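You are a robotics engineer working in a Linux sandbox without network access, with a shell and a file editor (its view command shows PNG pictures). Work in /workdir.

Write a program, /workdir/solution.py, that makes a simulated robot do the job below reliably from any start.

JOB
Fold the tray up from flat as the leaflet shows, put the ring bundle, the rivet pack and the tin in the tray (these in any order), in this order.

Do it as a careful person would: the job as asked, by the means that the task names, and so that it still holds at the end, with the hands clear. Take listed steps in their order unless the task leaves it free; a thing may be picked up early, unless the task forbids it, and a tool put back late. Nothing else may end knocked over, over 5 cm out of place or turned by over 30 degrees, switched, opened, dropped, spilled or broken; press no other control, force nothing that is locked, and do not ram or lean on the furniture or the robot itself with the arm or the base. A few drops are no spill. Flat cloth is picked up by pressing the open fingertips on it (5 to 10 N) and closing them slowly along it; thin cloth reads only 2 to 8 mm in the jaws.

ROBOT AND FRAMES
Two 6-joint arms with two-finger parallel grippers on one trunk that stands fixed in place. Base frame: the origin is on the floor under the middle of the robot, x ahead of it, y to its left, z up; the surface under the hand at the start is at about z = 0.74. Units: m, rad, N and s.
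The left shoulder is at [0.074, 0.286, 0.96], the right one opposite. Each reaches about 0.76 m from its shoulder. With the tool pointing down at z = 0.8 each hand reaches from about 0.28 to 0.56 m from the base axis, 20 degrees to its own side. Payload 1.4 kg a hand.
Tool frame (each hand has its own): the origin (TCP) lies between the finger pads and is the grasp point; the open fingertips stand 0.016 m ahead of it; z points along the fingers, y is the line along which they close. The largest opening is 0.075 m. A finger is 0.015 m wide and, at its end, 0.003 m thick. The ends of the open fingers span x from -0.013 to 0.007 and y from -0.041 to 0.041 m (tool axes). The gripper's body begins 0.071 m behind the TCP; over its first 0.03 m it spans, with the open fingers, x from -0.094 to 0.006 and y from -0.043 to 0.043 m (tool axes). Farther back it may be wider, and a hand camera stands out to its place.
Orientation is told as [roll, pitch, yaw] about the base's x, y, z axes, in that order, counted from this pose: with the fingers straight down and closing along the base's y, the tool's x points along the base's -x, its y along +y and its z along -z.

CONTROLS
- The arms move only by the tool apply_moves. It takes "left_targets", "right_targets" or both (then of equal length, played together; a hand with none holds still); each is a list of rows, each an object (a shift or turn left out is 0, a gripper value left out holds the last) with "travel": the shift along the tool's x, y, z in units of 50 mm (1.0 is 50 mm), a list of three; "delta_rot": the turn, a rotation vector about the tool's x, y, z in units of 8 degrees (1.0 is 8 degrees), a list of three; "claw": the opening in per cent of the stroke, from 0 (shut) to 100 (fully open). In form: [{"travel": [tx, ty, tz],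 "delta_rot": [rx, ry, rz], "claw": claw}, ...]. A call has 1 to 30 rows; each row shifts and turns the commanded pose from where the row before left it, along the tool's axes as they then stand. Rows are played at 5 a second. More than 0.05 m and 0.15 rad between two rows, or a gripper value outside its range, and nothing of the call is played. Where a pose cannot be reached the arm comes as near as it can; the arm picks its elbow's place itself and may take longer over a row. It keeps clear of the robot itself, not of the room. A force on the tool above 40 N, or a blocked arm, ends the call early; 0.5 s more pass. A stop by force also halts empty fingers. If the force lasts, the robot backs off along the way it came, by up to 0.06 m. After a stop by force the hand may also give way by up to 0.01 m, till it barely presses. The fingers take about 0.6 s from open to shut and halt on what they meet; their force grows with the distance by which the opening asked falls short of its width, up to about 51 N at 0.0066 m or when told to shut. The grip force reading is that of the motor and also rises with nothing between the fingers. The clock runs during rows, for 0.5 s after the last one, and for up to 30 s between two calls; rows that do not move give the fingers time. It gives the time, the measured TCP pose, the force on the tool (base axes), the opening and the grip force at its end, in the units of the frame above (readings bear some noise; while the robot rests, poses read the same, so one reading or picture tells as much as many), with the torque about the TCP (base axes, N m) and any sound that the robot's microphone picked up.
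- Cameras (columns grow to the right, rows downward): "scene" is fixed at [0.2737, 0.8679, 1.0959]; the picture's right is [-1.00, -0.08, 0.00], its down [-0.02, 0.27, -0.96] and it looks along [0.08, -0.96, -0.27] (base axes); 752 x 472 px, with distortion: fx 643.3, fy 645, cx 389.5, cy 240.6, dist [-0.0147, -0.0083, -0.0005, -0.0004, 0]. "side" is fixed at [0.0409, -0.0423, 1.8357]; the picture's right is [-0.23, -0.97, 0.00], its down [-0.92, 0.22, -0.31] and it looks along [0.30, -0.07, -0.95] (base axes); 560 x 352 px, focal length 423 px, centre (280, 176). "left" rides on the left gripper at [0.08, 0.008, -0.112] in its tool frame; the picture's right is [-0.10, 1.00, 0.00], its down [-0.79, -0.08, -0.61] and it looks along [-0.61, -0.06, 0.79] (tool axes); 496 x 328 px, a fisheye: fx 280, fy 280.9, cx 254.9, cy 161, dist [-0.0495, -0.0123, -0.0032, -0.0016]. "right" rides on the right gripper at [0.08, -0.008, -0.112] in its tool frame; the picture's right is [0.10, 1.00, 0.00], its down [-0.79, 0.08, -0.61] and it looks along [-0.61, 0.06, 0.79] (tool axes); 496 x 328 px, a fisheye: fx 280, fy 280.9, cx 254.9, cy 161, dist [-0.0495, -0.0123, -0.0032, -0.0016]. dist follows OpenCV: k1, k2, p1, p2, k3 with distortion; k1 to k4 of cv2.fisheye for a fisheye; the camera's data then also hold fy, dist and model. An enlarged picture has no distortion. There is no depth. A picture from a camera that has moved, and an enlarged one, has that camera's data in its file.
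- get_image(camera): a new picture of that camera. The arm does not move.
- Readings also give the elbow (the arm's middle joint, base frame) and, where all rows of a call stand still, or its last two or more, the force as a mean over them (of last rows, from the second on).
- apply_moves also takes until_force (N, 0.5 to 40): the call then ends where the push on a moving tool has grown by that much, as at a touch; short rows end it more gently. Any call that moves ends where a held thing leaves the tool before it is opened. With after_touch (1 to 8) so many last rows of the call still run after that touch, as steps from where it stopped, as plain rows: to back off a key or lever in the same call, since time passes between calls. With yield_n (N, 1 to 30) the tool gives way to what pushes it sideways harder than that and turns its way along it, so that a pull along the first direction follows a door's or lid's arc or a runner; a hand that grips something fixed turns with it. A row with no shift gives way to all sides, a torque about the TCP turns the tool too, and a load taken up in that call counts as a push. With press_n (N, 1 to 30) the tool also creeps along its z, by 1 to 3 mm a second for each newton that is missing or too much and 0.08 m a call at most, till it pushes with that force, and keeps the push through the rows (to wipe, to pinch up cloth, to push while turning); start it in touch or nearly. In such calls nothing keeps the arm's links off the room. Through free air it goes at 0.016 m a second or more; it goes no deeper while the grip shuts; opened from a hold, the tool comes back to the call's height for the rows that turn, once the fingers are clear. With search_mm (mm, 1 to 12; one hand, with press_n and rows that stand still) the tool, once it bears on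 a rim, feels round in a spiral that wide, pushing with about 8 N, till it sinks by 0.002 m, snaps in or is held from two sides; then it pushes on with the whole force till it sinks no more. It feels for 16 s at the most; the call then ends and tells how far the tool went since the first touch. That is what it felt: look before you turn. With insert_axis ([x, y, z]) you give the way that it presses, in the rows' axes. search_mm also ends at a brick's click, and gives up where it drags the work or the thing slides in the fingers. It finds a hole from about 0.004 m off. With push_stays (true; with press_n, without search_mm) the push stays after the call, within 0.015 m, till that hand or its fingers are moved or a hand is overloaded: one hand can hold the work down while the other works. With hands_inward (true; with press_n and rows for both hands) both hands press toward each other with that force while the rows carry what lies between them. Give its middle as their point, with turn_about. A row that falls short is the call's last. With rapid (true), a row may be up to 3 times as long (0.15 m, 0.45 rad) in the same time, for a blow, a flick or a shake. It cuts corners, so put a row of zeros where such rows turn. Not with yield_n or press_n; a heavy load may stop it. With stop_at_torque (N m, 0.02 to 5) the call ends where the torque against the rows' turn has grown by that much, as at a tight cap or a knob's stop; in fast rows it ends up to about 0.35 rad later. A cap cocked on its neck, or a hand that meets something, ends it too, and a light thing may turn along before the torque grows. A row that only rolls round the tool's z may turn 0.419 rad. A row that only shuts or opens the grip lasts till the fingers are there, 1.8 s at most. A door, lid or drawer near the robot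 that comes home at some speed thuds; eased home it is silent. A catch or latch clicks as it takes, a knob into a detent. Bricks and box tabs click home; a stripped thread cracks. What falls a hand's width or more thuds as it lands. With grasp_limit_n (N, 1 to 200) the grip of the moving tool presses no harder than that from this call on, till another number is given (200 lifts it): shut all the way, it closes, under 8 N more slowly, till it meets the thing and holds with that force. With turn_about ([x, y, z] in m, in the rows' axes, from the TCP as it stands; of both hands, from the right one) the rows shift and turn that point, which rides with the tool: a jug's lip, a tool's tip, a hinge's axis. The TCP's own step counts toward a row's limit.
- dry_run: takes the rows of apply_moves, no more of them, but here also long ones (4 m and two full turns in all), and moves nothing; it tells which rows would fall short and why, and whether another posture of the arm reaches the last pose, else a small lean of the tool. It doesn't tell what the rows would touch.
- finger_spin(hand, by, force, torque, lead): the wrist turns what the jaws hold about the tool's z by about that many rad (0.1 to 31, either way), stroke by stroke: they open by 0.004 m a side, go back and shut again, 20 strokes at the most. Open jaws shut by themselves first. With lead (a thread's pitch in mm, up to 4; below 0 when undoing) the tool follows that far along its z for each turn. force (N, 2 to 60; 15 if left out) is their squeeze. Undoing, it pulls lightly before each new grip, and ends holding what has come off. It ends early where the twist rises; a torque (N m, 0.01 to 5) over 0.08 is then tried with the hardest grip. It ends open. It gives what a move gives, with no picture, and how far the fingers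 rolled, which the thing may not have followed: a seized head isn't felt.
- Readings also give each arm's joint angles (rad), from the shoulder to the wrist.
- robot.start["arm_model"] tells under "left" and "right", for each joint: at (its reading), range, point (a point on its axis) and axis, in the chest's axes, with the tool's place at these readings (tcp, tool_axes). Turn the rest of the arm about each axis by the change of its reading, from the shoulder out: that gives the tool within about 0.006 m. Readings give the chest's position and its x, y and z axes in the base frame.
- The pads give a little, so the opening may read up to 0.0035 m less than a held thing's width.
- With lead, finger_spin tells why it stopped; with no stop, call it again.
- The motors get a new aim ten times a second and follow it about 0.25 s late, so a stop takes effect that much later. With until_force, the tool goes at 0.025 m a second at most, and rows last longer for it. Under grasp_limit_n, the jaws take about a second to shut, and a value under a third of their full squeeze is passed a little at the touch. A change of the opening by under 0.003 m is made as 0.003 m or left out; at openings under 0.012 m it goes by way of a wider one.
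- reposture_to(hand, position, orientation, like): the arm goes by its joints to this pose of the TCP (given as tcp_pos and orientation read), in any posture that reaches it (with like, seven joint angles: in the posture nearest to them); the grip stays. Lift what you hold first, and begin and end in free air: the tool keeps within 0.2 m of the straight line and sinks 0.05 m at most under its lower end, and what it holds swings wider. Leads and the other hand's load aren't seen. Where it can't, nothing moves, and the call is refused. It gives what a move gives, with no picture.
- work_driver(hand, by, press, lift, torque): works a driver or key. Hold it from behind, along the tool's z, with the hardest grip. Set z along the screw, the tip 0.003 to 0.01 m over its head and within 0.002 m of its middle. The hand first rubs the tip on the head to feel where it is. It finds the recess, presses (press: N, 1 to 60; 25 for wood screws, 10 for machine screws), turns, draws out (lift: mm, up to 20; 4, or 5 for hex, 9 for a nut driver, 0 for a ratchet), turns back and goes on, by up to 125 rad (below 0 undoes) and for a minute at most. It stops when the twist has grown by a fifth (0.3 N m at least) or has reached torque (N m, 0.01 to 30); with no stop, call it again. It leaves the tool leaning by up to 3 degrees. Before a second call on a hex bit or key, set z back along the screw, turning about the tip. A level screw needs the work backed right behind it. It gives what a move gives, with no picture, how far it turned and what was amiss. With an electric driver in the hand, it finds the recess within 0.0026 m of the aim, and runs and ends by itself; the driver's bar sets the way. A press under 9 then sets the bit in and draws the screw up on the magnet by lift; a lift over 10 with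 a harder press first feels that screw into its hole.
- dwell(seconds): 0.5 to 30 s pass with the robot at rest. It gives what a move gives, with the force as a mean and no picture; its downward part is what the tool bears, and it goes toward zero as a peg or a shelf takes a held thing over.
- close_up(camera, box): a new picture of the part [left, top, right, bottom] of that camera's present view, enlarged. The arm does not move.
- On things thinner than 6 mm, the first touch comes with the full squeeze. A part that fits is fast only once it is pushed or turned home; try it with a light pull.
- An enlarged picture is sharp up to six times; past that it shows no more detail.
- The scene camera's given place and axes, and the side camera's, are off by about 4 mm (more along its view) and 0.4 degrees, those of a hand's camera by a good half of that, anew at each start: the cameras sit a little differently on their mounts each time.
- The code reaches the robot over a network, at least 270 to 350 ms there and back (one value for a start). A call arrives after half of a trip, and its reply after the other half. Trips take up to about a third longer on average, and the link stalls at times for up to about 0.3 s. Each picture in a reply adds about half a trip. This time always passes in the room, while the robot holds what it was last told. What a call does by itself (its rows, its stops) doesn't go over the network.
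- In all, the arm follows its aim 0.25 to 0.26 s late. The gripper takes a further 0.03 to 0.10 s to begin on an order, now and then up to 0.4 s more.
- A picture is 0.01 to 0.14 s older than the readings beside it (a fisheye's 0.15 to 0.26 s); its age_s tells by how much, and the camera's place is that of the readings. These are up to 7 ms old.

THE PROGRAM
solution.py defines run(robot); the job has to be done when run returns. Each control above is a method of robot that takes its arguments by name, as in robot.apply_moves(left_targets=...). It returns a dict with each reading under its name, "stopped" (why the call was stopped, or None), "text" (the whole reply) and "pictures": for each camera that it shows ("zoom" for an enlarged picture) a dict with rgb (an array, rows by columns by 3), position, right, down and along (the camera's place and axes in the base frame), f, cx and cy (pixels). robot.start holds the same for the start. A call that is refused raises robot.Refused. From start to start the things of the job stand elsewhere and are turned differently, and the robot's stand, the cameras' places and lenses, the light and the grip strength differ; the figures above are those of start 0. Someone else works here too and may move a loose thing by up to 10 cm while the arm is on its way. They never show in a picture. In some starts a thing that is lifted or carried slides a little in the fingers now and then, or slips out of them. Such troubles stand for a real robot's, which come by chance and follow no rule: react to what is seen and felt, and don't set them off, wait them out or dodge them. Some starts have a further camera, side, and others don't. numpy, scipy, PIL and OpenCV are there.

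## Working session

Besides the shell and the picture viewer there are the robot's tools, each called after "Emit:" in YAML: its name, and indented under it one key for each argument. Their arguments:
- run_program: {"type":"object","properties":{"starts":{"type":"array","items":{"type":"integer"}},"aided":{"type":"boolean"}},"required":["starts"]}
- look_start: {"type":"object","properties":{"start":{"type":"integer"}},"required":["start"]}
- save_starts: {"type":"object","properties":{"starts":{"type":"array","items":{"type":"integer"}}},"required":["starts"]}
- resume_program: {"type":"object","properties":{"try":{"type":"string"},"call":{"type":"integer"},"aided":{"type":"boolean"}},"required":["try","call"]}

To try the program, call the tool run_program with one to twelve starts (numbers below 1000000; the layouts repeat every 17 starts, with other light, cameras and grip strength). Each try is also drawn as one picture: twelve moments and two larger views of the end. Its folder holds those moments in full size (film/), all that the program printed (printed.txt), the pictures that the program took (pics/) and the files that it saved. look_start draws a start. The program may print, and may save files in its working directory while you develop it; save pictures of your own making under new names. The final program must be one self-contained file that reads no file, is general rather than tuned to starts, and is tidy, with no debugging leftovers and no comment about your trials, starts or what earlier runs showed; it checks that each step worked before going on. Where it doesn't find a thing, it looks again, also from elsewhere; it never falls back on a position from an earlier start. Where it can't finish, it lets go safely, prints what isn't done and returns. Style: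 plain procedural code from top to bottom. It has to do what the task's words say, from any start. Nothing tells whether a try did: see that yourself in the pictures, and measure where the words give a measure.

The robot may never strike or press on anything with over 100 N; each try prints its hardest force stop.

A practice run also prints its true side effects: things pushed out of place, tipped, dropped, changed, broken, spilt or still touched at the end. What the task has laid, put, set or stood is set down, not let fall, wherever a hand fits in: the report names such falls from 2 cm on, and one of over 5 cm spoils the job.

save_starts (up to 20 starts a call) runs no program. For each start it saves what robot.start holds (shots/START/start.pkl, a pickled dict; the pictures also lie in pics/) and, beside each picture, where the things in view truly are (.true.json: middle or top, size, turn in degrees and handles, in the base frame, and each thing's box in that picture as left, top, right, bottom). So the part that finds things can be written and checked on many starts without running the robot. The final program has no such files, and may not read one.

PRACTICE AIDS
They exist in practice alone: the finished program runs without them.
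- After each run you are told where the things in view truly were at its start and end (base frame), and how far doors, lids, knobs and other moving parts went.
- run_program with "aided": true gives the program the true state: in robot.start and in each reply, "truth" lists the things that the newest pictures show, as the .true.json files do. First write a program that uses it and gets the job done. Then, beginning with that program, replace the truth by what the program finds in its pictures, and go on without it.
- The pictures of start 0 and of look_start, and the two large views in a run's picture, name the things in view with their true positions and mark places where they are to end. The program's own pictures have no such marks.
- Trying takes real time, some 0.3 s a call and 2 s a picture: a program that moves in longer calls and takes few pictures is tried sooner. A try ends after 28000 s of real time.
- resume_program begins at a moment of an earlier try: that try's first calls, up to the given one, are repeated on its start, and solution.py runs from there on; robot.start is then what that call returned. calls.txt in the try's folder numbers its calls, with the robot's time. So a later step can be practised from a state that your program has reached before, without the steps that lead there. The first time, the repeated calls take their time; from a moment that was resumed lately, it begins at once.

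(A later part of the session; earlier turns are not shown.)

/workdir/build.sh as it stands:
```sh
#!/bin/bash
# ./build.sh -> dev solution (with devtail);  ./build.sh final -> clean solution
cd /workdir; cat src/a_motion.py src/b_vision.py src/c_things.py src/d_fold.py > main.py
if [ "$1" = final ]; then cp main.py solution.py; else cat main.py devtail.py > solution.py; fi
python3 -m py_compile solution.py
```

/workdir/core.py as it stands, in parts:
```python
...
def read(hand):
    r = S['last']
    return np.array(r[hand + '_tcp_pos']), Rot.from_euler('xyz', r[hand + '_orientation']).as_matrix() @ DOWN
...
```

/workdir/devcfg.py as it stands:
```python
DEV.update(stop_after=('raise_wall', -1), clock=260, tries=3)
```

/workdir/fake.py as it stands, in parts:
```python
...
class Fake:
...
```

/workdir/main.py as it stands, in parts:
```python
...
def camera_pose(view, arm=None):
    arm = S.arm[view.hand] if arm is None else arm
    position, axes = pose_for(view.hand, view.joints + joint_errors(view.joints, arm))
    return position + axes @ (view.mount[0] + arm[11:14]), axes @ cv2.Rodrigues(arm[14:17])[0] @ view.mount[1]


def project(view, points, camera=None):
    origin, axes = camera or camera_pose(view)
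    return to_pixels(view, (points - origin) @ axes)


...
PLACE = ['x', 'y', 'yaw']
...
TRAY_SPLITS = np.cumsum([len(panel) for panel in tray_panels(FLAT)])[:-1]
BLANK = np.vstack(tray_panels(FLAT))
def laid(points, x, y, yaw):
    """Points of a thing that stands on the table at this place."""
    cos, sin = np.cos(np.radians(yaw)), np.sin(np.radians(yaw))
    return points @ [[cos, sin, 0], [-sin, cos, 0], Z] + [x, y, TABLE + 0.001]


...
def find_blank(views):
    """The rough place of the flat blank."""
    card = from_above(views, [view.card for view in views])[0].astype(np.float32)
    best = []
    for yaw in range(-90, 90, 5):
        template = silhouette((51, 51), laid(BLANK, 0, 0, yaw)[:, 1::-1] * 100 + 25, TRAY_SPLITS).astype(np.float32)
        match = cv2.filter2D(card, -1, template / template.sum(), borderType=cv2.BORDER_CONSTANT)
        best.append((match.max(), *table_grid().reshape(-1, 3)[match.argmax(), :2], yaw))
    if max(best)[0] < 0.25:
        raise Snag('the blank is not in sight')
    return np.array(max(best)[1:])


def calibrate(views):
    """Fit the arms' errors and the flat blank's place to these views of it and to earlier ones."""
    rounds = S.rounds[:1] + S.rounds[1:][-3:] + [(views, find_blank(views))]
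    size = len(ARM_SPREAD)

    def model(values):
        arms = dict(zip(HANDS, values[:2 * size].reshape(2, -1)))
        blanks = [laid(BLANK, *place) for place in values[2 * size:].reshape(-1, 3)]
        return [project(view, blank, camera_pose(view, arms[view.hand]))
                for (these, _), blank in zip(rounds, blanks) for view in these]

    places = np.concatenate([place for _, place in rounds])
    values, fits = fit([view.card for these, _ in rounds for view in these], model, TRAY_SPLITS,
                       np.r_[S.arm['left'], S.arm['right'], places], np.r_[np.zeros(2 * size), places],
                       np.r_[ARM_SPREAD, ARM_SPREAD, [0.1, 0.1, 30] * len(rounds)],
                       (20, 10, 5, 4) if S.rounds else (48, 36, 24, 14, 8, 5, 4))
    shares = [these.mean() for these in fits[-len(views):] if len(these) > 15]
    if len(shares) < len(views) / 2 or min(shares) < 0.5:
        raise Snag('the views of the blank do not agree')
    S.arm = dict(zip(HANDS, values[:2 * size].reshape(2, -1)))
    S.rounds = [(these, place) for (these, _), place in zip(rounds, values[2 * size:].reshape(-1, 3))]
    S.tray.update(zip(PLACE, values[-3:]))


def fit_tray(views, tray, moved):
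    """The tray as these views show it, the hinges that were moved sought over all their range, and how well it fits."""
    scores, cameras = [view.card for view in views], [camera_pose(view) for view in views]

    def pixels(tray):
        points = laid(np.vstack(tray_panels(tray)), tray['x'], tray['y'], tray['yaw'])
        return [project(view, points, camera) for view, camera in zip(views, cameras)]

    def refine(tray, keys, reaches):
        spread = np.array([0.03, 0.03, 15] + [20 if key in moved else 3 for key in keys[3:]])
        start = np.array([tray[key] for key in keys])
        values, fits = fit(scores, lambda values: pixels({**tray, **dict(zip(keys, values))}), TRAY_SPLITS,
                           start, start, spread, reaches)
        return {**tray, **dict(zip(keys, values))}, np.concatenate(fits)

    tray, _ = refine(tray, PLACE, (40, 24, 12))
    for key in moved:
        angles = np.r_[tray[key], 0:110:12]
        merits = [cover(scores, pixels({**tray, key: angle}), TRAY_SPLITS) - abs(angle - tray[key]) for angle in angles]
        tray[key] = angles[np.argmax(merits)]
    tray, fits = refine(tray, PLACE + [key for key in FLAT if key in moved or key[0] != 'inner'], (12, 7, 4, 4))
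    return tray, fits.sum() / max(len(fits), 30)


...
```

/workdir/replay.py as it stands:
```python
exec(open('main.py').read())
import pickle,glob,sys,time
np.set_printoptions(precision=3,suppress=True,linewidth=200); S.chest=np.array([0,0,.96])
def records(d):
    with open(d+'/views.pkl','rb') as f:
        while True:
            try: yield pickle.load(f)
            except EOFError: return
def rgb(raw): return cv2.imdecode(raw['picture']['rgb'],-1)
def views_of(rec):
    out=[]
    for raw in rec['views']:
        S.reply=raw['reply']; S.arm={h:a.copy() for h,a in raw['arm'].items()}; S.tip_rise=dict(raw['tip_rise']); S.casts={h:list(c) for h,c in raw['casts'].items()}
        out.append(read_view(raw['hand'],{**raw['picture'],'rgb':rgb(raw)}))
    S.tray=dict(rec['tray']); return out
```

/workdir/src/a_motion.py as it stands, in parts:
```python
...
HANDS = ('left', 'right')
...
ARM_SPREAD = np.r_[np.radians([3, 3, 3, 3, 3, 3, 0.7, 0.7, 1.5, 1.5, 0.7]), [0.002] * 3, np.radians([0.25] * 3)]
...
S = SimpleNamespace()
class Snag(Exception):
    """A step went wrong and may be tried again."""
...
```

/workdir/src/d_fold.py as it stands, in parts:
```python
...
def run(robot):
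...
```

```bash
cd /workdir; sleep 420; cat f1.txt f2.txt | grep -v "^The tray" | cut -c1-150
```

```text
0 sim 631 cpu 29 pics 61 home 0.385 look err [0.7 0.8 0.3 1.3 0.1] [[0.0, 54.0], [-1.0, -50.0], [-0.0, 4.0]]
     tilt_up:1082 [ 0.371  0.058  0.25  -0.018]
     release:1086 [ 0.455  0.049  0.249 -0.007]
2 sim 604 cpu 26 pics 60 home 0.385 look err [1.1 1.3 0.3 0.6 0.1] [[4.0, 54.0], [-4.0, -50.0], [0.0, 3.0]]
     bite:1077 [0.595 0.041 0.105 0.005]
     set_down:1069 [0.575 0.04  0.103 0.005]
     tilt_up:1082 [ 0.402  0.04   0.098 -0.016]
     release:1086 [ 0.421  0.041  0.101 -0.004]
4 sim 666 cpu 35 pics 66 home 0.385 look err [1.1 2.5 0.3 4.3 0.1] [[-2.0, 57.0], [1.0, -49.0], [0.0, 5.0]]
     tilt_up:1082 [0.505 0.046 0.101 0.005]
     release:1086 [ 0.501  0.043  0.108 -0.02 ]
6 sim 634 cpu 35 pics 62 home 0.385 look err [0.7 1.  0.3 0.8 0.1] [[3.0, 54.0], [-3.0, -50.0], [0.0, 3.0]]
     tilt_up:1082 [ 0.422  0.052  0.125 -0.   ]
     release:1086 [ 0.408  0.046  0.122 -0.009]
8 sim 606 cpu 32 pics 60 home 0.416 look err [1.  5.7 0.3 3.8 0.1] [[1.0, 56.0], [-1.0, -50.0], [0.0, 9.0]]
     release:1086 [-0.067  0.023  0.141  0.032]
     raise_wall:1111 [0.354 0.012 0.172 0.081]
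10 sim 609 cpu 30 pics 60 home 0.385 look err [0.9 2.1 0.2 3.  0.1] [[1.0, 55.0], [-1.0, -50.0], [-0.0, 4.0]]
     bite:1077 [0.641 0.044 0.069 0.007]
     set_down:1069 [0.641 0.044 0.069 0.007]
     tilt_up:1082 [ 0.468  0.044  0.069 -0.014]
     release:1086 [ 0.565  0.044  0.071 -0.003]
12 sim 657 cpu 31 pics 64 home 0.385 look err [1.3 1.7 0.2 1.4 0.1] [[-0.0, 54.0], [-0.0, -50.0], [-0.0, 3.0]]
     tilt_up:1082 [ 0.377  0.059  0.106 -0.01 ]
     release:1086 [ 0.442  0.047  0.109 -0.016]
Trouble as I find the blank: the views of the blank do not agree
Trouble as I find the blank: the views of the blank do not agree
Trouble as I find the blank: the views of the blank do not agree
Stopped: could not find the blank. Not done: fold the tray; put the ring bundle in the tray; put the rivet pack in the tray; put the tin in the tray.
14 sim 59 cpu 7 pics 30 home 0.385 look err  [[-98.0, 341.0], [181.0, -71.0], [-134.0, -218.0]]
16 sim 659 cpu 27 pics 64 home 0.385 look err [0.9 0.7 0.2 0.6 0.1] [[-1.0, 54.0], [1.0, -50.0], [0.0, 3.0]]
     tilt_up:1082 [0.591 0.047 0.109 0.005]
     release:1086 [ 0.465  0.044  0.107 -0.015]
1 sim 625 cpu 32 pics 62 home 0.385 look err [1.4 1.4 0.3 3.  0.1] [[0.0, 56.0], [-1.0, -51.0], [-0.0, 2.0]]
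     tilt_up:1082 [ 0.451  0.049  0.198 -0.006]
     release:1086 [ 0.504  0.045  0.195 -0.004]
3 sim 622 cpu 27 pics 60 home 0.385 look err [0.8 2.6 0.2 5.7 0.1] [[1.0, 57.0], [-1.0, -49.0], [0.0, 5.0]]
     tilt_up:1082 [ 0.381  0.028  0.177 -0.015]
     release:1086 [ 0.42   0.03   0.181 -0.004]
     raise_wall:1111 [0.471 0.021 0.207 0.091]
5 sim 609 cpu 30 pics 60 home 0.385 look err [0.9 2.6 0.1 3.1 0.1] [[-1.0, 56.0], [1.0, -49.0], [0.0, 5.0]]
     tilt_up:1082 [0.561 0.044 0.103 0.006]
7 sim 623 cpu 39 pics 62 home 0.385 look err [0.6 1.6 0.3 2.6 0.1] [[-2.0, 55.0], [1.0, -50.0], [-0.0, 4.0]]
     bite:1077 [0.647 0.043 0.134 0.008]
     set_down:1069 [0.647 0.041 0.133 0.008]
9 sim 639 cpu 33 pics 63 home 0.385 look err [0.8 2.7 0.4 4.2 0.1] [[2.0, 56.0], [-2.0, -49.0], [-0.0, 5.0]]
     tilt_up:1082 [ 0.418  0.052  0.095 -0.002]
     release:1086 [ 0.415  0.046  0.097 -0.009]
11 sim 584 cpu 28 pics 58 home 0.385 look err [1.4 1.  0.3 2.6 0.1] [[-2.0, 56.0], [-0.0, -50.0], [-0.0, 4.0]]
     tilt_up:1082 [ 0.476  0.047  0.102 -0.   ]
     release:1086 [ 0.482  0.045  0.1   -0.017]
13 sim 651 cpu 29 pics 63 home 0.385 look err [0.8 1.3 0.4 3.2 0.1] [[2.0, 54.0], [-3.0, -50.0], [-0.0, 3.0]]
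     bite:1077 [0.588 0.047 0.135 0.005]
     set_down:1069 [0.588 0.045 0.135 0.005]
     tilt_up:1082 [ 0.237  0.048  0.135 -0.04 ]
     release:1086 [ 0.289  0.045  0.13  -0.035]
15 sim 649 cpu 29 pics 63 home 0.385 look err [0.7 2.  0.3 4.  0.1] [[1.0, 56.0], [-1.0, -49.0], [0.0, 4.0]]
     tilt_up:1082 [0.453 0.042 0.131 0.005]
     release:1086 [ 0.432  0.043  0.138 -0.01 ]
```

```bash
cd /workdir && cat > t5.py <<'E'
import sys
src=open('fake.py').read().split("import os\n")[0]; exec(src)
_fit=fit
def fit(*a):
    v,f=_fit(*a)
    if len(v)>30: print([ (len(x),round(x.mean(),2)) if len(x) else 0 for x in f], v[-3:], a[3][-3:]); print(np.degrees(v[:6]),np.degrees(F.arm['left'][:6]),np.degrees(v[17:23]),np.degrees(F.arm['right'][:6]))
    return v,f
def clear_away(n): sys.exit()
F=Fake(14); _p=persist
def persist(w,s,*a,tries=1): _p(w,s,*a,tries=1)
run(F); print(F.tray['x'],F.tray['y'],F.tray['yaw'])
E
python3 t5.py
```

```text
[(126, np.float64(0.15)), (101, np.float64(0.23)), (138, np.float64(0.14)), (132, np.float64(0.24)), (64, np.float64(0.08)), (67, np.float64(0.21)), (120, np.float64(0.08)), (43, np.float64(0.09)), (95, np.float64(0.14)), (121, np.float64(0.13))] [0.413 0.04  8.285] [ 0.38  0.06 20.  ]
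[-2.624 -1.055 -2.204 -4.59  -4.281  0.868] [ 1.669 -2.351 -3.776 -7.02  -0.848  2.994] [-1.286 -1.288  0.303  0.792 -0.034 -1.742] [ 0.803 -5.104 -1.552  4.066  0.507 -0.577]
Trouble as I find the blank: the views of the blank do not agree
Stopped: could not find the blank. Not done: fold the tray; put the ring bundle in the tray; put the rivet pack in the tray; put the tin in the tray.
0.437 0.049 -12.0
```

```bash
cd /workdir && cat > sub.py <<'E'
def sub(path, old, new):
    s=open(path).read(); assert s.count(old)==1,(path,old[:60],s.count(old)); open(path,'w').write(s.replace(old,new))
def span(path,a,b):
    s=open(path).read(); i=s.index(a); return s[i:s.index(b,i)]
A,B,C,D=['src/%s.py'%n for n in('a_motion','b_vision','c_things','d_fold')]
E
python3 - <<'E'
from sub import *
sub(B,span(B,"def calibrate(views):","def fit_tray("),'''def fit_arms(rounds):
    """The arms' errors and the blank's places that fit rounds of views of it, and how well the last round fits."""
    size = len(ARM_SPREAD)

    def unpack(values):
        return dict(zip(HANDS, values[:2 * size].reshape(2, -1))), values[2 * size:].reshape(-1, 3)

    def model(values):
        arms, places = unpack(values)
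        blanks = [laid(BLANK, *place) for place in places]
        return [project(view, blank, camera_pose(view, arms[view.hand]))
                for (views, _), blank in zip(rounds, blanks) for view in views]

    places = np.concatenate([place for _, place in rounds])
    values, fits = fit([view.card for views, _ in rounds for view in views], model, TRAY_SPLITS,
                       np.r_[S.arm['left'], S.arm['right'], places], np.r_[np.zeros(2 * size), places],
                       np.r_[ARM_SPREAD, ARM_SPREAD, [0.1, 0.1, 30] * len(rounds)],
                       (20, 10, 5, 4) if len(rounds) > 1 else (48, 48, 36, 24, 14, 8, 5, 4))
    count = len(rounds[-1][0])
    shares = [these.mean() for these in fits[-count:] if len(these) > 15]
    return *unpack(values), min(shares) if len(shares) >= count / 2 else 0


def calibrate(views):
    """Fit the arms' errors and the flat blank's place to these views of it and to earlier ones."""
    for guides in (views, views[::2], views[1::2]):
        rounds = S.rounds[:1] + S.rounds[1:][-3:] + [(views, find_blank(guides))]
        arms, places, quality = fit_arms(rounds)
        if quality > 0.5:
            S.arm, S.rounds = arms, [(these, place) for (these, _), place in zip(rounds, places)]
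            S.tray.update(zip(PLACE, places[-1]))
            return
    raise Snag('the blank is not seen clearly')


''')
sub(B,'''    if max(best)[0] < 0.25:
        raise Snag('the blank is not in sight')
''','')
E
./build.sh; python3 t5.py | cut -c1-300 | sed 's/np.float64//g'
```

```text
[(114, (0.29)), (102, (0.4)), (127, (0.47)), (129, (0.34)), (49, (0.33)), (76, (0.18)), (108, (0.27)), (64, (0.2)), (100, (0.42)), (120, (0.22))] [ 0.437  0.053 -3.578] [ 0.38  0.06 20.  ]
[-0.746 -1.957 -2.534 -6.857 -1.969  2.968] [ 1.669 -2.351 -3.776 -7.02  -0.848  2.994] [-0.026 -3.845  0.336  1.298 -0.616 -1.8  ] [ 0.803 -5.104 -1.552  4.066  0.507 -0.577]
[(125, (0.99)), (109, (0.99)), (132, (1.0)), (132, (1.0)), (56, (1.0)), (73, (0.92)), (110, (0.96)), (68, (0.94)), (97, (0.99)), (117, (0.95))] [  0.436   0.049 -11.945] [  0.32   0.1  -25.  ]
[ 1.703 -1.546 -3.212 -7.549 -0.839  3.053] [ 1.669 -2.351 -3.776 -7.02  -0.848  2.994] [ 0.824 -4.598 -1.284  3.875  0.453 -0.684] [ 0.803 -5.104 -1.552  4.066  0.507 -0.577]
```

```bash
cd /workdir; echo "DEV.update(clock=1000, tries=4)" > devcfg.py; ./build.sh
```

```text
(no output)
```

Emit:
run_program:
  starts: [0,2,3,4,5,7,8,9,11,12,13,15]
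  aided: true

```text
start 0: the program ran to its end; ended at 682 s after 298 calls; force stops 0; side effects: none; picture: runs/055_start0/film.png
truly, at the start (base frame, m): tray middle [0.313, -0.029, 0.741], turned 92.0 degrees; ring bundle middle [0.479, 0.303, 0.761], turned 171.0 degrees; tray inside top [0.309, -0.029, 0.742], turned 92.0 degrees; rivet pack middle [0.542, -0.419, 0.756], turned 128.0 degrees; tin middle [0.258, -0.441, 0.756], turned -117.0 degrees; tray right outer wall middle [0.308, 0.098, 0.741], turned to 0.0 degrees (shut 90.0, open 0.0); tray right back ear middle [0.218, 0.096, 0.741], turned to 0.0 degrees (shut 90.0, open 0.0); tray back wall middle [0.221, -0.032, 0.741], turned to 0.0 degrees (shut 90.0, open 0.0); tray right wall top middle [0.307, 0.126, 0.741], turned to 0.0 degrees (shut 90.0, open 0.0); tray right inner wall middle [0.306, 0.154, 0.741], turned to 0.0 degrees (shut 90.0, open 0.0); tray right front ear middle [0.399, 0.102, 0.741], turned to 0.0 degrees (shut 90.0, open 0.0); tray front wall middle [0.405, -0.026, 0.741], turned to 0.0 degrees (shut 90.0, open 0.0); tray left wall top middle [0.318, -0.184, 0.741], turned to 0.0 degrees (shut 90.0, open 0.0); tray left outer wall middle [0.317, -0.156, 0.741], turned to 0.0 degrees (shut 90.0, open 0.0); tray left inner wall middle [0.319, -0.212, 0.741], turned to 0.0 degrees (shut 90.0, open 0.0); tray left back ear middle [0.226, -0.16, 0.741], turned to 0.0 degrees (shut 90.0, open 0.0)
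truly, at the end (base frame, m): tray middle [0.386, -0.001, 0.741], turned 89.0 degrees; ring bundle middle [0.385, 0.053, 0.763], turned -180.0 degrees; tray inside top [0.382, -0.001, 0.742], turned 89.0 degrees; rivet pack middle [0.383, -0.051, 0.758], turned 179.0 degrees; tin middle [0.382, 0.007, 0.758], turned -57.0 degrees; tray left wall top middle [0.385, -0.099, 0.793], turned to 89.0 degrees (shut 90.0, open 0.0); tray right wall top middle [0.387, 0.098, 0.793], turned to 88.5 degrees (shut 90.0, open 0.0); tray left back ear middle [0.348, -0.099, 0.766], turned to 89.6 degrees (shut 90.0, open 0.0); tray right back ear middle [0.35, 0.098, 0.766], turned to 89.6 degrees (shut 90.0, open 0.0); tray left outer wall middle [0.385, -0.102, 0.767], turned to 89.5 degrees (shut 90.0, open 0.0); tray left inner wall middle [0.385, -0.097, 0.767], turned to 91.5 degrees (shut 90.0, open 0.0); tray right outer wall middle [0.388, 0.1, 0.767], turned to 89.5 degrees (shut 90.0, open 0.0); tray right inner wall middle [0.387, 0.095, 0.767], turned to 90.7 degrees (shut 90.0, open 0.0); tray left front ear middle [0.422, -0.1, 0.766], turned to 89.6 degrees (shut 90.0, open 0.0); pen holder middle [0.316, 0.645, 0.773], turned -90.0 degrees; tray back wall middle [0.32, 0.0, 0.767], turned to 89.2 degrees (shut 90.0, open 0.0)
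truly, parts that move: tray right outer wall turns from 90 (shut) to 0 (open) degrees: 0 at the start, -1 to 90.5 on the way, 89.5 at the end; tray right back ear turns from 90 (shut) to 0 (open) degrees: 0 at the start, -13.6 to 168.9 on the way, 89.6 at the end; tray back wall turns from 90 (shut) to 0 (open) degrees: 0 at the start, 0 to 144.3 on the way, 89.2 at the end; tray right wall top turns from 90 (shut) to 0 (open) degrees: 0 at the start, 0 to 122.8 on the way, 88.5 at the end; tray right inner wall turns from 90 (shut) to 0 (open) degrees: 0 at the start, 0 to 104.8 on the way, 90.7 at the end; tray right front ear turns from 90 (shut) to 0 (open) degrees: 0 at the start, -5.5 to 170.6 on the way, 89.6 at the end; tray front wall turns from 90 (shut) to 0 (open) degrees: 0 at the start, 0 to 140.2 on the way, 89.3 at the end; tray left wall top turns from 90 (shut) to 0 (open) degrees: 0 at the start, 0 to 129.1 on the way, 89 at the end
The tray is folded and the three things are in it.

start 2: the program ran to its end; ended at 699 s after 301 calls; force stops 0; side effects: none; picture: runs/055_start2/film.png
truly, at the start (base frame, m): tray middle [0.419, 0.021, 0.741], turned -122.0 degrees; ring bundle middle [0.502, 0.291, 0.761], turned -29.0 degrees; tray inside top [0.422, 0.019, 0.742], turned -122.0 degrees; rivet pack middle [0.312, -0.336, 0.756], turned -124.0 degrees; tin middle [0.56, -0.231, 0.756], turned -125.0 degrees; tray right inner wall middle [0.323, -0.135, 0.741], turned to 0.0 degrees (shut 90.0, open 0.0); tray right wall top middle [0.338, -0.111, 0.741], turned to 0.0 degrees (shut 90.0, open 0.0); tray right outer wall middle [0.353, -0.087, 0.741], turned to 0.0 degrees (shut 90.0, open 0.0); tray right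 front ear middle [0.275, -0.04, 0.741], turned to 0.0 degrees (shut 90.0, open 0.0); tray right back ear middle [0.429, -0.135, 0.741], turned to 0.0 degrees (shut 90.0, open 0.0); tray front wall middle [0.34, 0.069, 0.741], turned to 0.0 degrees (shut 90.0, open 0.0); tray back wall middle [0.497, -0.027, 0.741], turned to 0.0 degrees (shut 90.0, open 0.0); tray left front ear middle [0.408, 0.177, 0.741], turned to 0.0 degrees (shut 90.0, open 0.0); tray left outer wall middle [0.485, 0.129, 0.741], turned to 0.0 degrees (shut 90.0, open 0.0); tray left wall top middle [0.5, 0.153, 0.741], turned to 0.0 degrees (shut 90.0, open 0.0); tray left inner wall middle [0.515, 0.177, 0.741], turned to 0.0 degrees (shut 90.0, open 0.0)
truly, at the end (base frame, m): tray middle [0.391, 0.005, 0.741], turned -90.0 degrees; ring bundle middle [0.391, 0.058, 0.763], turned -2.0 degrees; tray inside top [0.395, 0.005, 0.742], turned -90.0 degrees; rivet pack middle [0.39, -0.045, 0.758], turned 179.0 degrees; tin middle [0.39, 0.007, 0.758], turned -65.0 degrees; tray left wall top middle [0.392, 0.103, 0.793], turned to 89.3 degrees (shut 90.0, open 0.0); tray right wall top middle [0.39, -0.094, 0.793], turned to 88.5 degrees (shut 90.0, open 0.0); tray left front ear middle [0.355, 0.104, 0.765], turned to 89.6 degrees (shut 90.0, open 0.0); tray right front ear middle [0.353, -0.094, 0.765], turned to 89.6 degrees (shut 90.0, open 0.0); tray left outer wall middle [0.392, 0.106, 0.767], turned to 89.5 degrees (shut 90.0, open 0.0); tray right outer wall middle [0.39, -0.096, 0.767], turned to 89.5 degrees (shut 90.0, open 0.0); tray left inner wall middle [0.392, 0.101, 0.767], turned to 90.9 degrees (shut 90.0, open 0.0); tray right inner wall middle [0.39, -0.091, 0.767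], turned to 90.7 degrees (shut 90.0, open 0.0); tray left back ear middle [0.429, 0.103, 0.766], turned to 89.6 degrees (shut 90.0, open 0.0); tray right back ear middle [0.427, -0.094, 0.766], turned to 89.6 degrees (shut 90.0, open 0.0); touch-up pen middle [0.415, 0.612, 0.817], turned -90.0 degrees
truly, parts that move: tray right inner wall turns from 90 (shut) to 0 (open) degrees: 0 at the start, 0 to 101 on the way, 90.7 at the end; tray right wall top turns from 90 (shut) to 0 (open) degrees: 0 at the start, 0 to 128.5 on the way, 88.5 at the end; tray right outer wall turns from 90 (shut) to 0 (open) degrees: 0 at the start, 0 to 90.5 on the way, 89.5 at the end; tray right front ear turns from 90 (shut) to 0 (open) degrees: 0 at the start, -17.8 to 171 on the way, 89.6 at the end; tray right back ear turns from 90 (shut) to 0 (open) degrees: 0 at the start, -18.9 to 169.2 on the way, 89.6 at the end; tray front wall turns from 90 (shut) to 0 (open) degrees: 0 at the start, 0 to 145.7 on the way, 90.1 at the end; tray back wall turns from 90 (shut) to 0 (open) degrees: 0 at the start, 0 to 145.7 on the way, 89.4 at the end; tray left front ear turns from 90 (shut) to 0 (open) degrees: 0 at the start, -17.8 to 168.2 on the way, 89.6 at the end
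The tray is folded and the three things are in it.

start 3: the program ran to its end; ended at 734 s after 314 calls; force stops 0; side effects: none; picture: runs/055_start3/film.png
truly, at the start (base frame, m): tray middle [0.405, -0.076, 0.741], turned -113.0 degrees; ring bundle middle [0.51, 0.224, 0.761], turned -107.0 degrees; tray inside top [0.409, -0.078, 0.742], turned -113.0 degrees; rivet pack middle [0.505, -0.351, 0.756], turned -175.0 degrees; tin middle [0.333, -0.338, 0.756], turned 6.0 degrees; tray right inner wall middle [0.335, -0.245, 0.741], turned to 0.0 degrees (shut 90.0, open 0.0); tray right wall top middle [0.346, -0.219, 0.741], turned to 0.0 degrees (shut 90.0, open 0.0); tray right outer wall middle [0.357, -0.193, 0.741], turned to 0.0 degrees (shut 90.0, open 0.0); tray front wall middle [0.32, -0.041, 0.741], turned to 0.0 degrees (shut 90.0, open 0.0); tray left front ear middle [0.371, 0.077, 0.741], turned to 0.0 degrees (shut 90.0, open 0.0); tray right front ear middle [0.273, -0.159, 0.741], turned to 0.0 degrees (shut 90.0, open 0.0); tray right back ear middle [0.44, -0.229, 0.741], turned to 0.0 degrees (shut 90.0, open 0.0); tray left outer wall middle [0.454, 0.041, 0.741], turned to 0.0 degrees (shut 90.0, open 0.0); tray left wall top middle [0.465, 0.067, 0.741], turned to 0.0 degrees (shut 90.0, open 0.0); tray left inner wall middle [0.475, 0.093, 0.741], turned to 0.0 degrees (shut 90.0, open 0.0); tray back wall middle [0.49, -0.111, 0.741], turned to 0.0 degrees (shut 90.0, open 0.0)
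truly, at the end (base frame, m): tray middle [0.408, -0.004, 0.741], turned -91.0 degrees; ring bundle middle [0.408, 0.05, 0.763], turned 3.0 degrees; tray inside top [0.412, -0.004, 0.742], turned -91.0 degrees; rivet pack middle [0.405, -0.052, 0.758], turned 179.0 degrees; tin middle [0.407, -0.005, 0.758], turned 66.0 degrees; tray left wall top middle [0.41, 0.094, 0.793], turned to 88.3 degrees (shut 90.0, open 0.0); tray right wall top middle [0.406, -0.103, 0.793], turned to 89.4 degrees (shut 90.0, open 0.0); tray left front ear middle [0.373, 0.095, 0.765], turned to 89.6 degrees (shut 90.0, open 0.0); tray right front ear middle [0.369, -0.102, 0.765], turned to 89.6 degrees (shut 90.0, open 0.0); tray left outer wall middle [0.41, 0.097, 0.767], turned to 89.5 degrees (shut 90.0, open 0.0); tray left inner wall middle [0.41, 0.092, 0.767], turned to 90.9 degrees (shut 90.0, open 0.0); tray right outer wall middle [0.406, -0.105, 0.767], turned to 89.5 degrees (shut 90.0, open 0.0); tray right inner wall middle [0.406, -0.1, 0.767], turned to 89.8 degrees (shut 90.0, open 0.0); tray left back ear middle [0.447, 0.093, 0.766], turned to 89.6 degrees (shut 90.0, open 0.0); tray right back ear middle [0.443, -0.104, 0.766], turned to 89.6 degrees (shut 90.0, open 0.0); tray front wall middle [0.342, -0.003, 0.767], turned to 90.4 degrees (shut 90.0, open 0.0)
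truly, parts that move: tray right inner wall turns from 90 (shut) to 0 (open) degrees: 0 at the start, 0 to 98.8 on the way, 89.8 at the end; tray right wall top turns from 90 (shut) to 0 (open) degrees: 0 at the start, 0 to 134.1 on the way, 89.4 at the end; tray right outer wall turns from 90 (shut) to 0 (open) degrees: 0 at the start, 0 to 90.5 on the way, 89.5 at the end; tray front wall turns from 90 (shut) to 0 (open) degrees: 0 at the start, 0 to 143.9 on the way, 90.4 at the end; tray left front ear turns from 90 (shut) to 0 (open) degrees: 0 at the start, -12.7 to 171.6 on the way, 89.6 at the end; tray right front ear turns from 90 (shut) to 0 (open) degrees: 0 at the start, -12.7 to 168.5 on the way, 89.6 at the end; tray right back ear turns from 90 (shut) to 0 (open) degrees: 0 at the start, -7.5 to 170 on the way, 89.6 at the end; tray left outer wall turns from 90 (shut) to 0 (open) degrees: 0 at the start, 0 to 90.5 on the way, 89.5 at the end
The tray is folded and the three things are in it.

start 4: the program ran to its end; ended at 742 s after 331 calls; force stops 0; side effects: none; picture: runs/055_start4/film.png
truly, at the start (base frame, m): tray middle [0.308, -0.041, 0.741], turned -42.0 degrees; ring bundle middle [0.453, 0.22, 0.761], turned 24.0 degrees; tray inside top [0.311, -0.038, 0.742], turned -42.0 degrees; rivet pack middle [0.262, -0.243, 0.756], turned -176.0 degrees; tin middle [0.445, -0.281, 0.756], turned -51.0 degrees; tray right front ear middle [0.343, -0.194, 0.741], turned to 0.0 degrees (shut 90.0, open 0.0); tray left back ear middle [0.273, 0.111, 0.741], turned to 0.0 degrees (shut 90.0, open 0.0); tray left outer wall middle [0.213, 0.043, 0.741], turned to 0.0 degrees (shut 90.0, open 0.0); tray left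 wall top middle [0.192, 0.062, 0.741], turned to 0.0 degrees (shut 90.0, open 0.0); tray left inner wall middle [0.171, 0.08, 0.741], turned to 0.0 degrees (shut 90.0, open 0.0); tray front wall middle [0.247, -0.11, 0.741], turned to 0.0 degrees (shut 90.0, open 0.0); tray right outer wall middle [0.403, -0.126, 0.741], turned to 0.0 degrees (shut 90.0, open 0.0); tray back wall middle [0.369, 0.027, 0.741], turned to 0.0 degrees (shut 90.0, open 0.0); tray right wall top middle [0.424, -0.145, 0.741], turned to 0.0 degrees (shut 90.0, open 0.0); tray right inner wall middle [0.445, -0.163, 0.741], turned to 0.0 degrees (shut 90.0, open 0.0); tray left front ear middle [0.152, -0.024, 0.741], turned to 0.0 degrees (shut 90.0, open 0.0)
truly, at the end (base frame, m): tray middle [0.401, -0.004, 0.741], turned -88.0 degrees; ring bundle middle [0.398, 0.053, 0.763], turned 3.0 degrees; tray inside top [0.405, -0.004, 0.742], turned -88.0 degrees; rivet pack middle [0.399, -0.052, 0.758], turned -177.0 degrees; tin middle [0.402, -0.003, 0.758], turned 42.0 degrees; tray right wall top middle [0.404, -0.102, 0.793], turned to 89.0 degrees (shut 90.0, open 0.0); tray right front ear middle [0.368, -0.104, 0.765], turned to 89.6 degrees (shut 90.0, open 0.0); tray left wall top middle [0.397, 0.095, 0.793], turned to 88.1 degrees (shut 90.0, open 0.0); tray right outer wall middle [0.405, -0.105, 0.767], turned to 89.5 degrees (shut 90.0, open 0.0); tray left front ear middle [0.36, 0.093, 0.765], turned to 89.6 degrees (shut 90.0, open 0.0); tray right inner wall middle [0.404, -0.1, 0.767], turned to 90.2 degrees (shut 90.0, open 0.0); tray left outer wall middle [0.397, 0.097, 0.767], turned to 89.5 degrees (shut 90.0, open 0.0); tray left inner wall middle [0.397, 0.092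, 0.768], turned to 91.2 degrees (shut 90.0, open 0.0); tray right back ear middle [0.441, -0.101, 0.766], turned to 89.6 degrees (shut 90.0, open 0.0); tray left back ear middle [0.434, 0.096, 0.766], turned to 89.6 degrees (shut 90.0, open 0.0); touch-up pen middle [0.315, 0.662, 0.817], turned -90.0 degrees
truly, parts that move: tray right front ear turns from 90 (shut) to 0 (open) degrees: 0 at the start, -11.4 to 170.9 on the way, 89.6 at the end; tray left back ear turns from 90 (shut) to 0 (open) degrees: 0 at the start, -15 to 169 on the way, 89.6 at the end; tray left outer wall turns from 90 (shut) to 0 (open) degrees: 0 at the start, -0.3 to 90.5 on the way, 89.5 at the end; tray left wall top turns from 90 (shut) to 0 (open) degrees: 0 at the start, 0 to 124.6 on the way, 88.1 at the end; tray left inner wall turns from 90 (shut) to 0 (open) degrees: 0 at the start, 0 to 107.9 on the way, 91.2 at the end; tray front wall turns from 90 (shut) to 0 (open) degrees: 0 at the start, 0 to 143.2 on the way, 90 at the end; tray right outer wall turns from 90 (shut) to 0 (open) degrees: 0 at the start, 0 to 90.5 on the way, 89.5 at the end; tray back wall turns from 90 (shut) to 0 (open) degrees: 0 at the start, 0 to 145 on the way, 89.4 at the end
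Trouble as I put the tin in the tray: stopped in row 13 (right hand): the held thing left the tool; the commanded pose is now the measured one
The tray is folded and the three things are in it.

start 5: the program ran to its end; ended at 668 s after 299 calls; force stops 0; side effects: none; picture: runs/055_start5/film.png
truly, at the start (base frame, m): tray middle [0.311, 0.003, 0.741], turned -117.0 degrees; ring bundle middle [0.533, 0.25, 0.761], turned -6.0 degrees; tray inside top [0.315, 0.001, 0.742], turned -117.0 degrees; rivet pack middle [0.279, -0.281, 0.756], turned -117.0 degrees; tin middle [0.37, -0.338, 0.756], turned -13.0 degrees; tray right back ear middle [0.333, -0.152, 0.741], turned to 0.0 degrees (shut 90.0, open 0.0); tray right inner wall middle [0.227, -0.159, 0.741], turned to 0.0 degrees (shut 90.0, open 0.0); tray right wall top middle [0.239, -0.135, 0.741], turned to 0.0 degrees (shut 90.0, open 0.0); tray right outer wall middle [0.253, -0.11, 0.741], turned to 0.0 degrees (shut 90.0, open 0.0); tray front wall middle [0.229, 0.046, 0.741], turned to 0.0 degrees (shut 90.0, open 0.0); tray left front ear middle [0.29, 0.158, 0.741], turned to 0.0 degrees (shut 90.0, open 0.0); tray left outer wall middle [0.37, 0.116, 0.741], turned to 0.0 degrees (shut 90.0, open 0.0); tray left wall top middle [0.383, 0.141, 0.741], turned to 0.0 degrees (shut 90.0, open 0.0); tray left inner wall middle [0.396, 0.166, 0.741], turned to 0.0 degrees (shut 90.0, open 0.0); tray right front ear middle [0.172, -0.068, 0.741], turned to 0.0 degrees (shut 90.0, open 0.0); tray back wall middle [0.393, -0.039, 0.741], turned to -0.0 degrees (shut 90.0, open 0.0)
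truly, at the end (base frame, m): tray middle [0.373, -0.002, 0.741], turned -91.0 degrees; ring bundle middle [0.373, 0.055, 0.763], turned -2.0 degrees; tray inside top [0.377, -0.002, 0.742], turned -91.0 degrees; rivet pack middle [0.37, -0.052, 0.758], turned 179.0 degrees; tin middle [0.371, 0.002, 0.758], turned 46.0 degrees; tray right wall top middle [0.37, -0.101, 0.793], turned to 88.3 degrees (shut 90.0, open 0.0); tray left wall top middle [0.375, 0.097, 0.793], turned to 89.0 degrees (shut 90.0, open 0.0); tray right front ear middle [0.333, -0.1, 0.766], turned to 89.6 degrees (shut 90.0, open 0.0); tray left front ear middle [0.338, 0.097, 0.766], turned to 89.6 degrees (shut 90.0, open 0.0); tray right outer wall middle [0.37, -0.103, 0.767], turned to 89.5 degrees (shut 90.0, open 0.0); tray right inner wall middle [0.37, -0.098, 0.767], turned to 90.9 degrees (shut 90.0, open 0.0); tray left outer wall middle [0.375, 0.099, 0.767], turned to 89.5 degrees (shut 90.0, open 0.0); tray left inner wall middle [0.375, 0.094, 0.767], turned to 90.4 degrees (shut 90.0, open 0.0); tray right back ear middle [0.407, -0.102, 0.766], turned to 89.6 degrees (shut 90.0, open 0.0); tray left back ear middle [0.412, 0.096, 0.766], turned to 89.6 degrees (shut 90.0, open 0.0); tray front wall middle [0.306, 0.0, 0.767], turned to 89.9 degrees (shut 90.0, open 0.0)
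truly, parts that move: tray right back ear turns from 90 (shut) to 0 (open) degrees: 0 at the start, -12.6 to 166.7 on the way, 89.6 at the end; tray right inner wall turns from 90 (shut) to 0 (open) degrees: 0 at the start, 0 to 105.8 on the way, 90.9 at the end; tray right wall top turns from 90 (shut) to 0 (open) degrees: 0 at the start, 0 to 127.4 on the way, 88.3 at the end; tray right outer wall turns from 90 (shut) to 0 (open) degrees: 0 at the start, 0 to 90.5 on the way, 89.5 at the end; tray front wall turns from 90 (shut) to 0 (open) degrees: 0 at the start, 0 to 142.2 on the way, 89.9 at the end; tray left front ear turns from 90 (shut) to 0 (open) degrees: 0 at the start, -9.3 to 168 on the way, 89.6 at the end; tray left outer wall turns from 90 (shut) to 0 (open) degrees: 0 at the start, 0 to 90.5 on the way, 89.5 at the end; tray left wall top turns from 90 (shut) to 0 (open) degrees: 0 at the start, 0 to 116.5 on the way, 89 at the end
The tray is folded and the three things are in it.

start 7: the program ran to its end; ended at 765 s after 385 calls; force stops 0; side effects: none; picture: runs/055_start7/film.png
truly, at the start (base frame, m): tray middle [0.434, 0.055, 0.741], turned -114.0 degrees; ring bundle middle [0.291, 0.31, 0.761], turned 84.0 degrees; tray inside top [0.438, 0.053, 0.742], turned -114.0 degrees; rivet pack middle [0.551, -0.197, 0.756], turned -143.0 degrees; tin middle [0.341, -0.244, 0.756], turned -54.0 degrees; tray left front ear middle [0.403, 0.208, 0.741], turned to 0.0 degrees (shut 90.0, open 0.0); tray front wall middle [0.35, 0.092, 0.741], turned to 0.0 degrees (shut 90.0, open 0.0); tray right inner wall middle [0.36, -0.113, 0.741], turned to 0.0 degrees (shut 90.0, open 0.0); tray right wall top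 middle [0.372, -0.087, 0.741], turned to 0.0 degrees (shut 90.0, open 0.0); tray right outer wall middle [0.383, -0.061, 0.741], turned to 0.0 degrees (shut 90.0, open 0.0); tray right front ear middle [0.3, -0.026, 0.741], turned to 0.0 degrees (shut 90.0, open 0.0); tray left outer wall middle [0.485, 0.171, 0.741], turned to 0.0 degrees (shut 90.0, open 0.0); tray left wall top middle [0.497, 0.197, 0.741], turned to 0.0 degrees (shut 90.0, open 0.0); tray left inner wall middle [0.508, 0.223, 0.741], turned to 0.0 degrees (shut 90.0, open 0.0); tray right back ear middle [0.466, -0.099, 0.741], turned to 0.0 degrees (shut 90.0, open 0.0); tray left back ear middle [0.568, 0.135, 0.741], turned to 0.0 degrees (shut 90.0, open 0.0)
truly, at the end (base frame, m): tray middle [0.406, -0.003, 0.741], turned -90.0 degrees; ring bundle middle [0.411, 0.05, 0.763], turned -178.0 degrees; tray inside top [0.41, -0.003, 0.742], turned -90.0 degrees; rivet pack middle [0.41, -0.057, 0.758], turned 180.0 degrees; tin middle [0.406, -0.008, 0.758], turned 8.0 degrees; tray right wall top middle [0.406, -0.102, 0.793], turned to 88.3 degrees (shut 90.0, open 0.0); tray left wall top middle [0.406, 0.096, 0.793], turned to 88.1 degrees (shut 90.0, open 0.0); tray left front ear middle [0.369, 0.096, 0.766], turned to 89.6 degrees (shut 90.0, open 0.0); tray right outer wall middle [0.406, -0.104, 0.767], turned to 89.5 degrees (shut 90.0, open 0.0); tray left outer wall middle [0.406, 0.098, 0.767], turned to 89.5 degrees (shut 90.0, open 0.0); tray right inner wall middle [0.406, -0.099, 0.767], turned to 90.9 degrees (shut 90.0, open 0.0); tray left inner wall middle [0.406, 0.093, 0.767], turned to 92.1 degrees (shut 90.0, open 0.0); tray right back ear middle [0.443, -0.102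, 0.766], turned to 89.6 degrees (shut 90.0, open 0.0); tray left back ear middle [0.443, 0.096, 0.766], turned to 89.6 degrees (shut 90.0, open 0.0); tray front wall middle [0.34, -0.003, 0.767], turned to 89.9 degrees (shut 90.0, open 0.0); tray back wall middle [0.472, -0.003, 0.767], turned to 89.4 degrees (shut 90.0, open 0.0)
truly, parts that move: tray left front ear turns from 90 (shut) to 0 (open) degrees: 0 at the start, -22 to 169.1 on the way, 89.6 at the end; tray front wall turns from 90 (shut) to 0 (open) degrees: 0 at the start, 0 to 147.1 on the way, 89.9 at the end; tray right inner wall turns from 90 (shut) to 0 (open) degrees: 0 at the start, 0 to 106.1 on the way, 90.9 at the end; tray right wall top turns from 90 (shut) to 0 (open) degrees: 0 at the start, 0 to 133.9 on the way, 88.3 at the end; tray right outer wall turns from 90 (shut) to 0 (open) degrees: 0 at the start, 0 to 90.5 on the way, 89.5 at the end; tray right front ear turns from 90 (shut) to 0 (open) degrees: 0 at the start, -22 to 167.9 on the way, 89.6 at the end; tray left outer wall turns from 90 (shut) to 0 (open) degrees: 0 at the start, -0.2 to 90.5 on the way, 89.5 at the end; tray left wall top turns from 90 (shut) to 0 (open) degrees: 0 at the start, 0 to 126.4 on the way, 88.1 at the end
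Trouble as I find the blank: the blank is not seen clearly
Trouble as I set the tin aside: the tin is not in the jaws
The tray is folded and the three things are in it.

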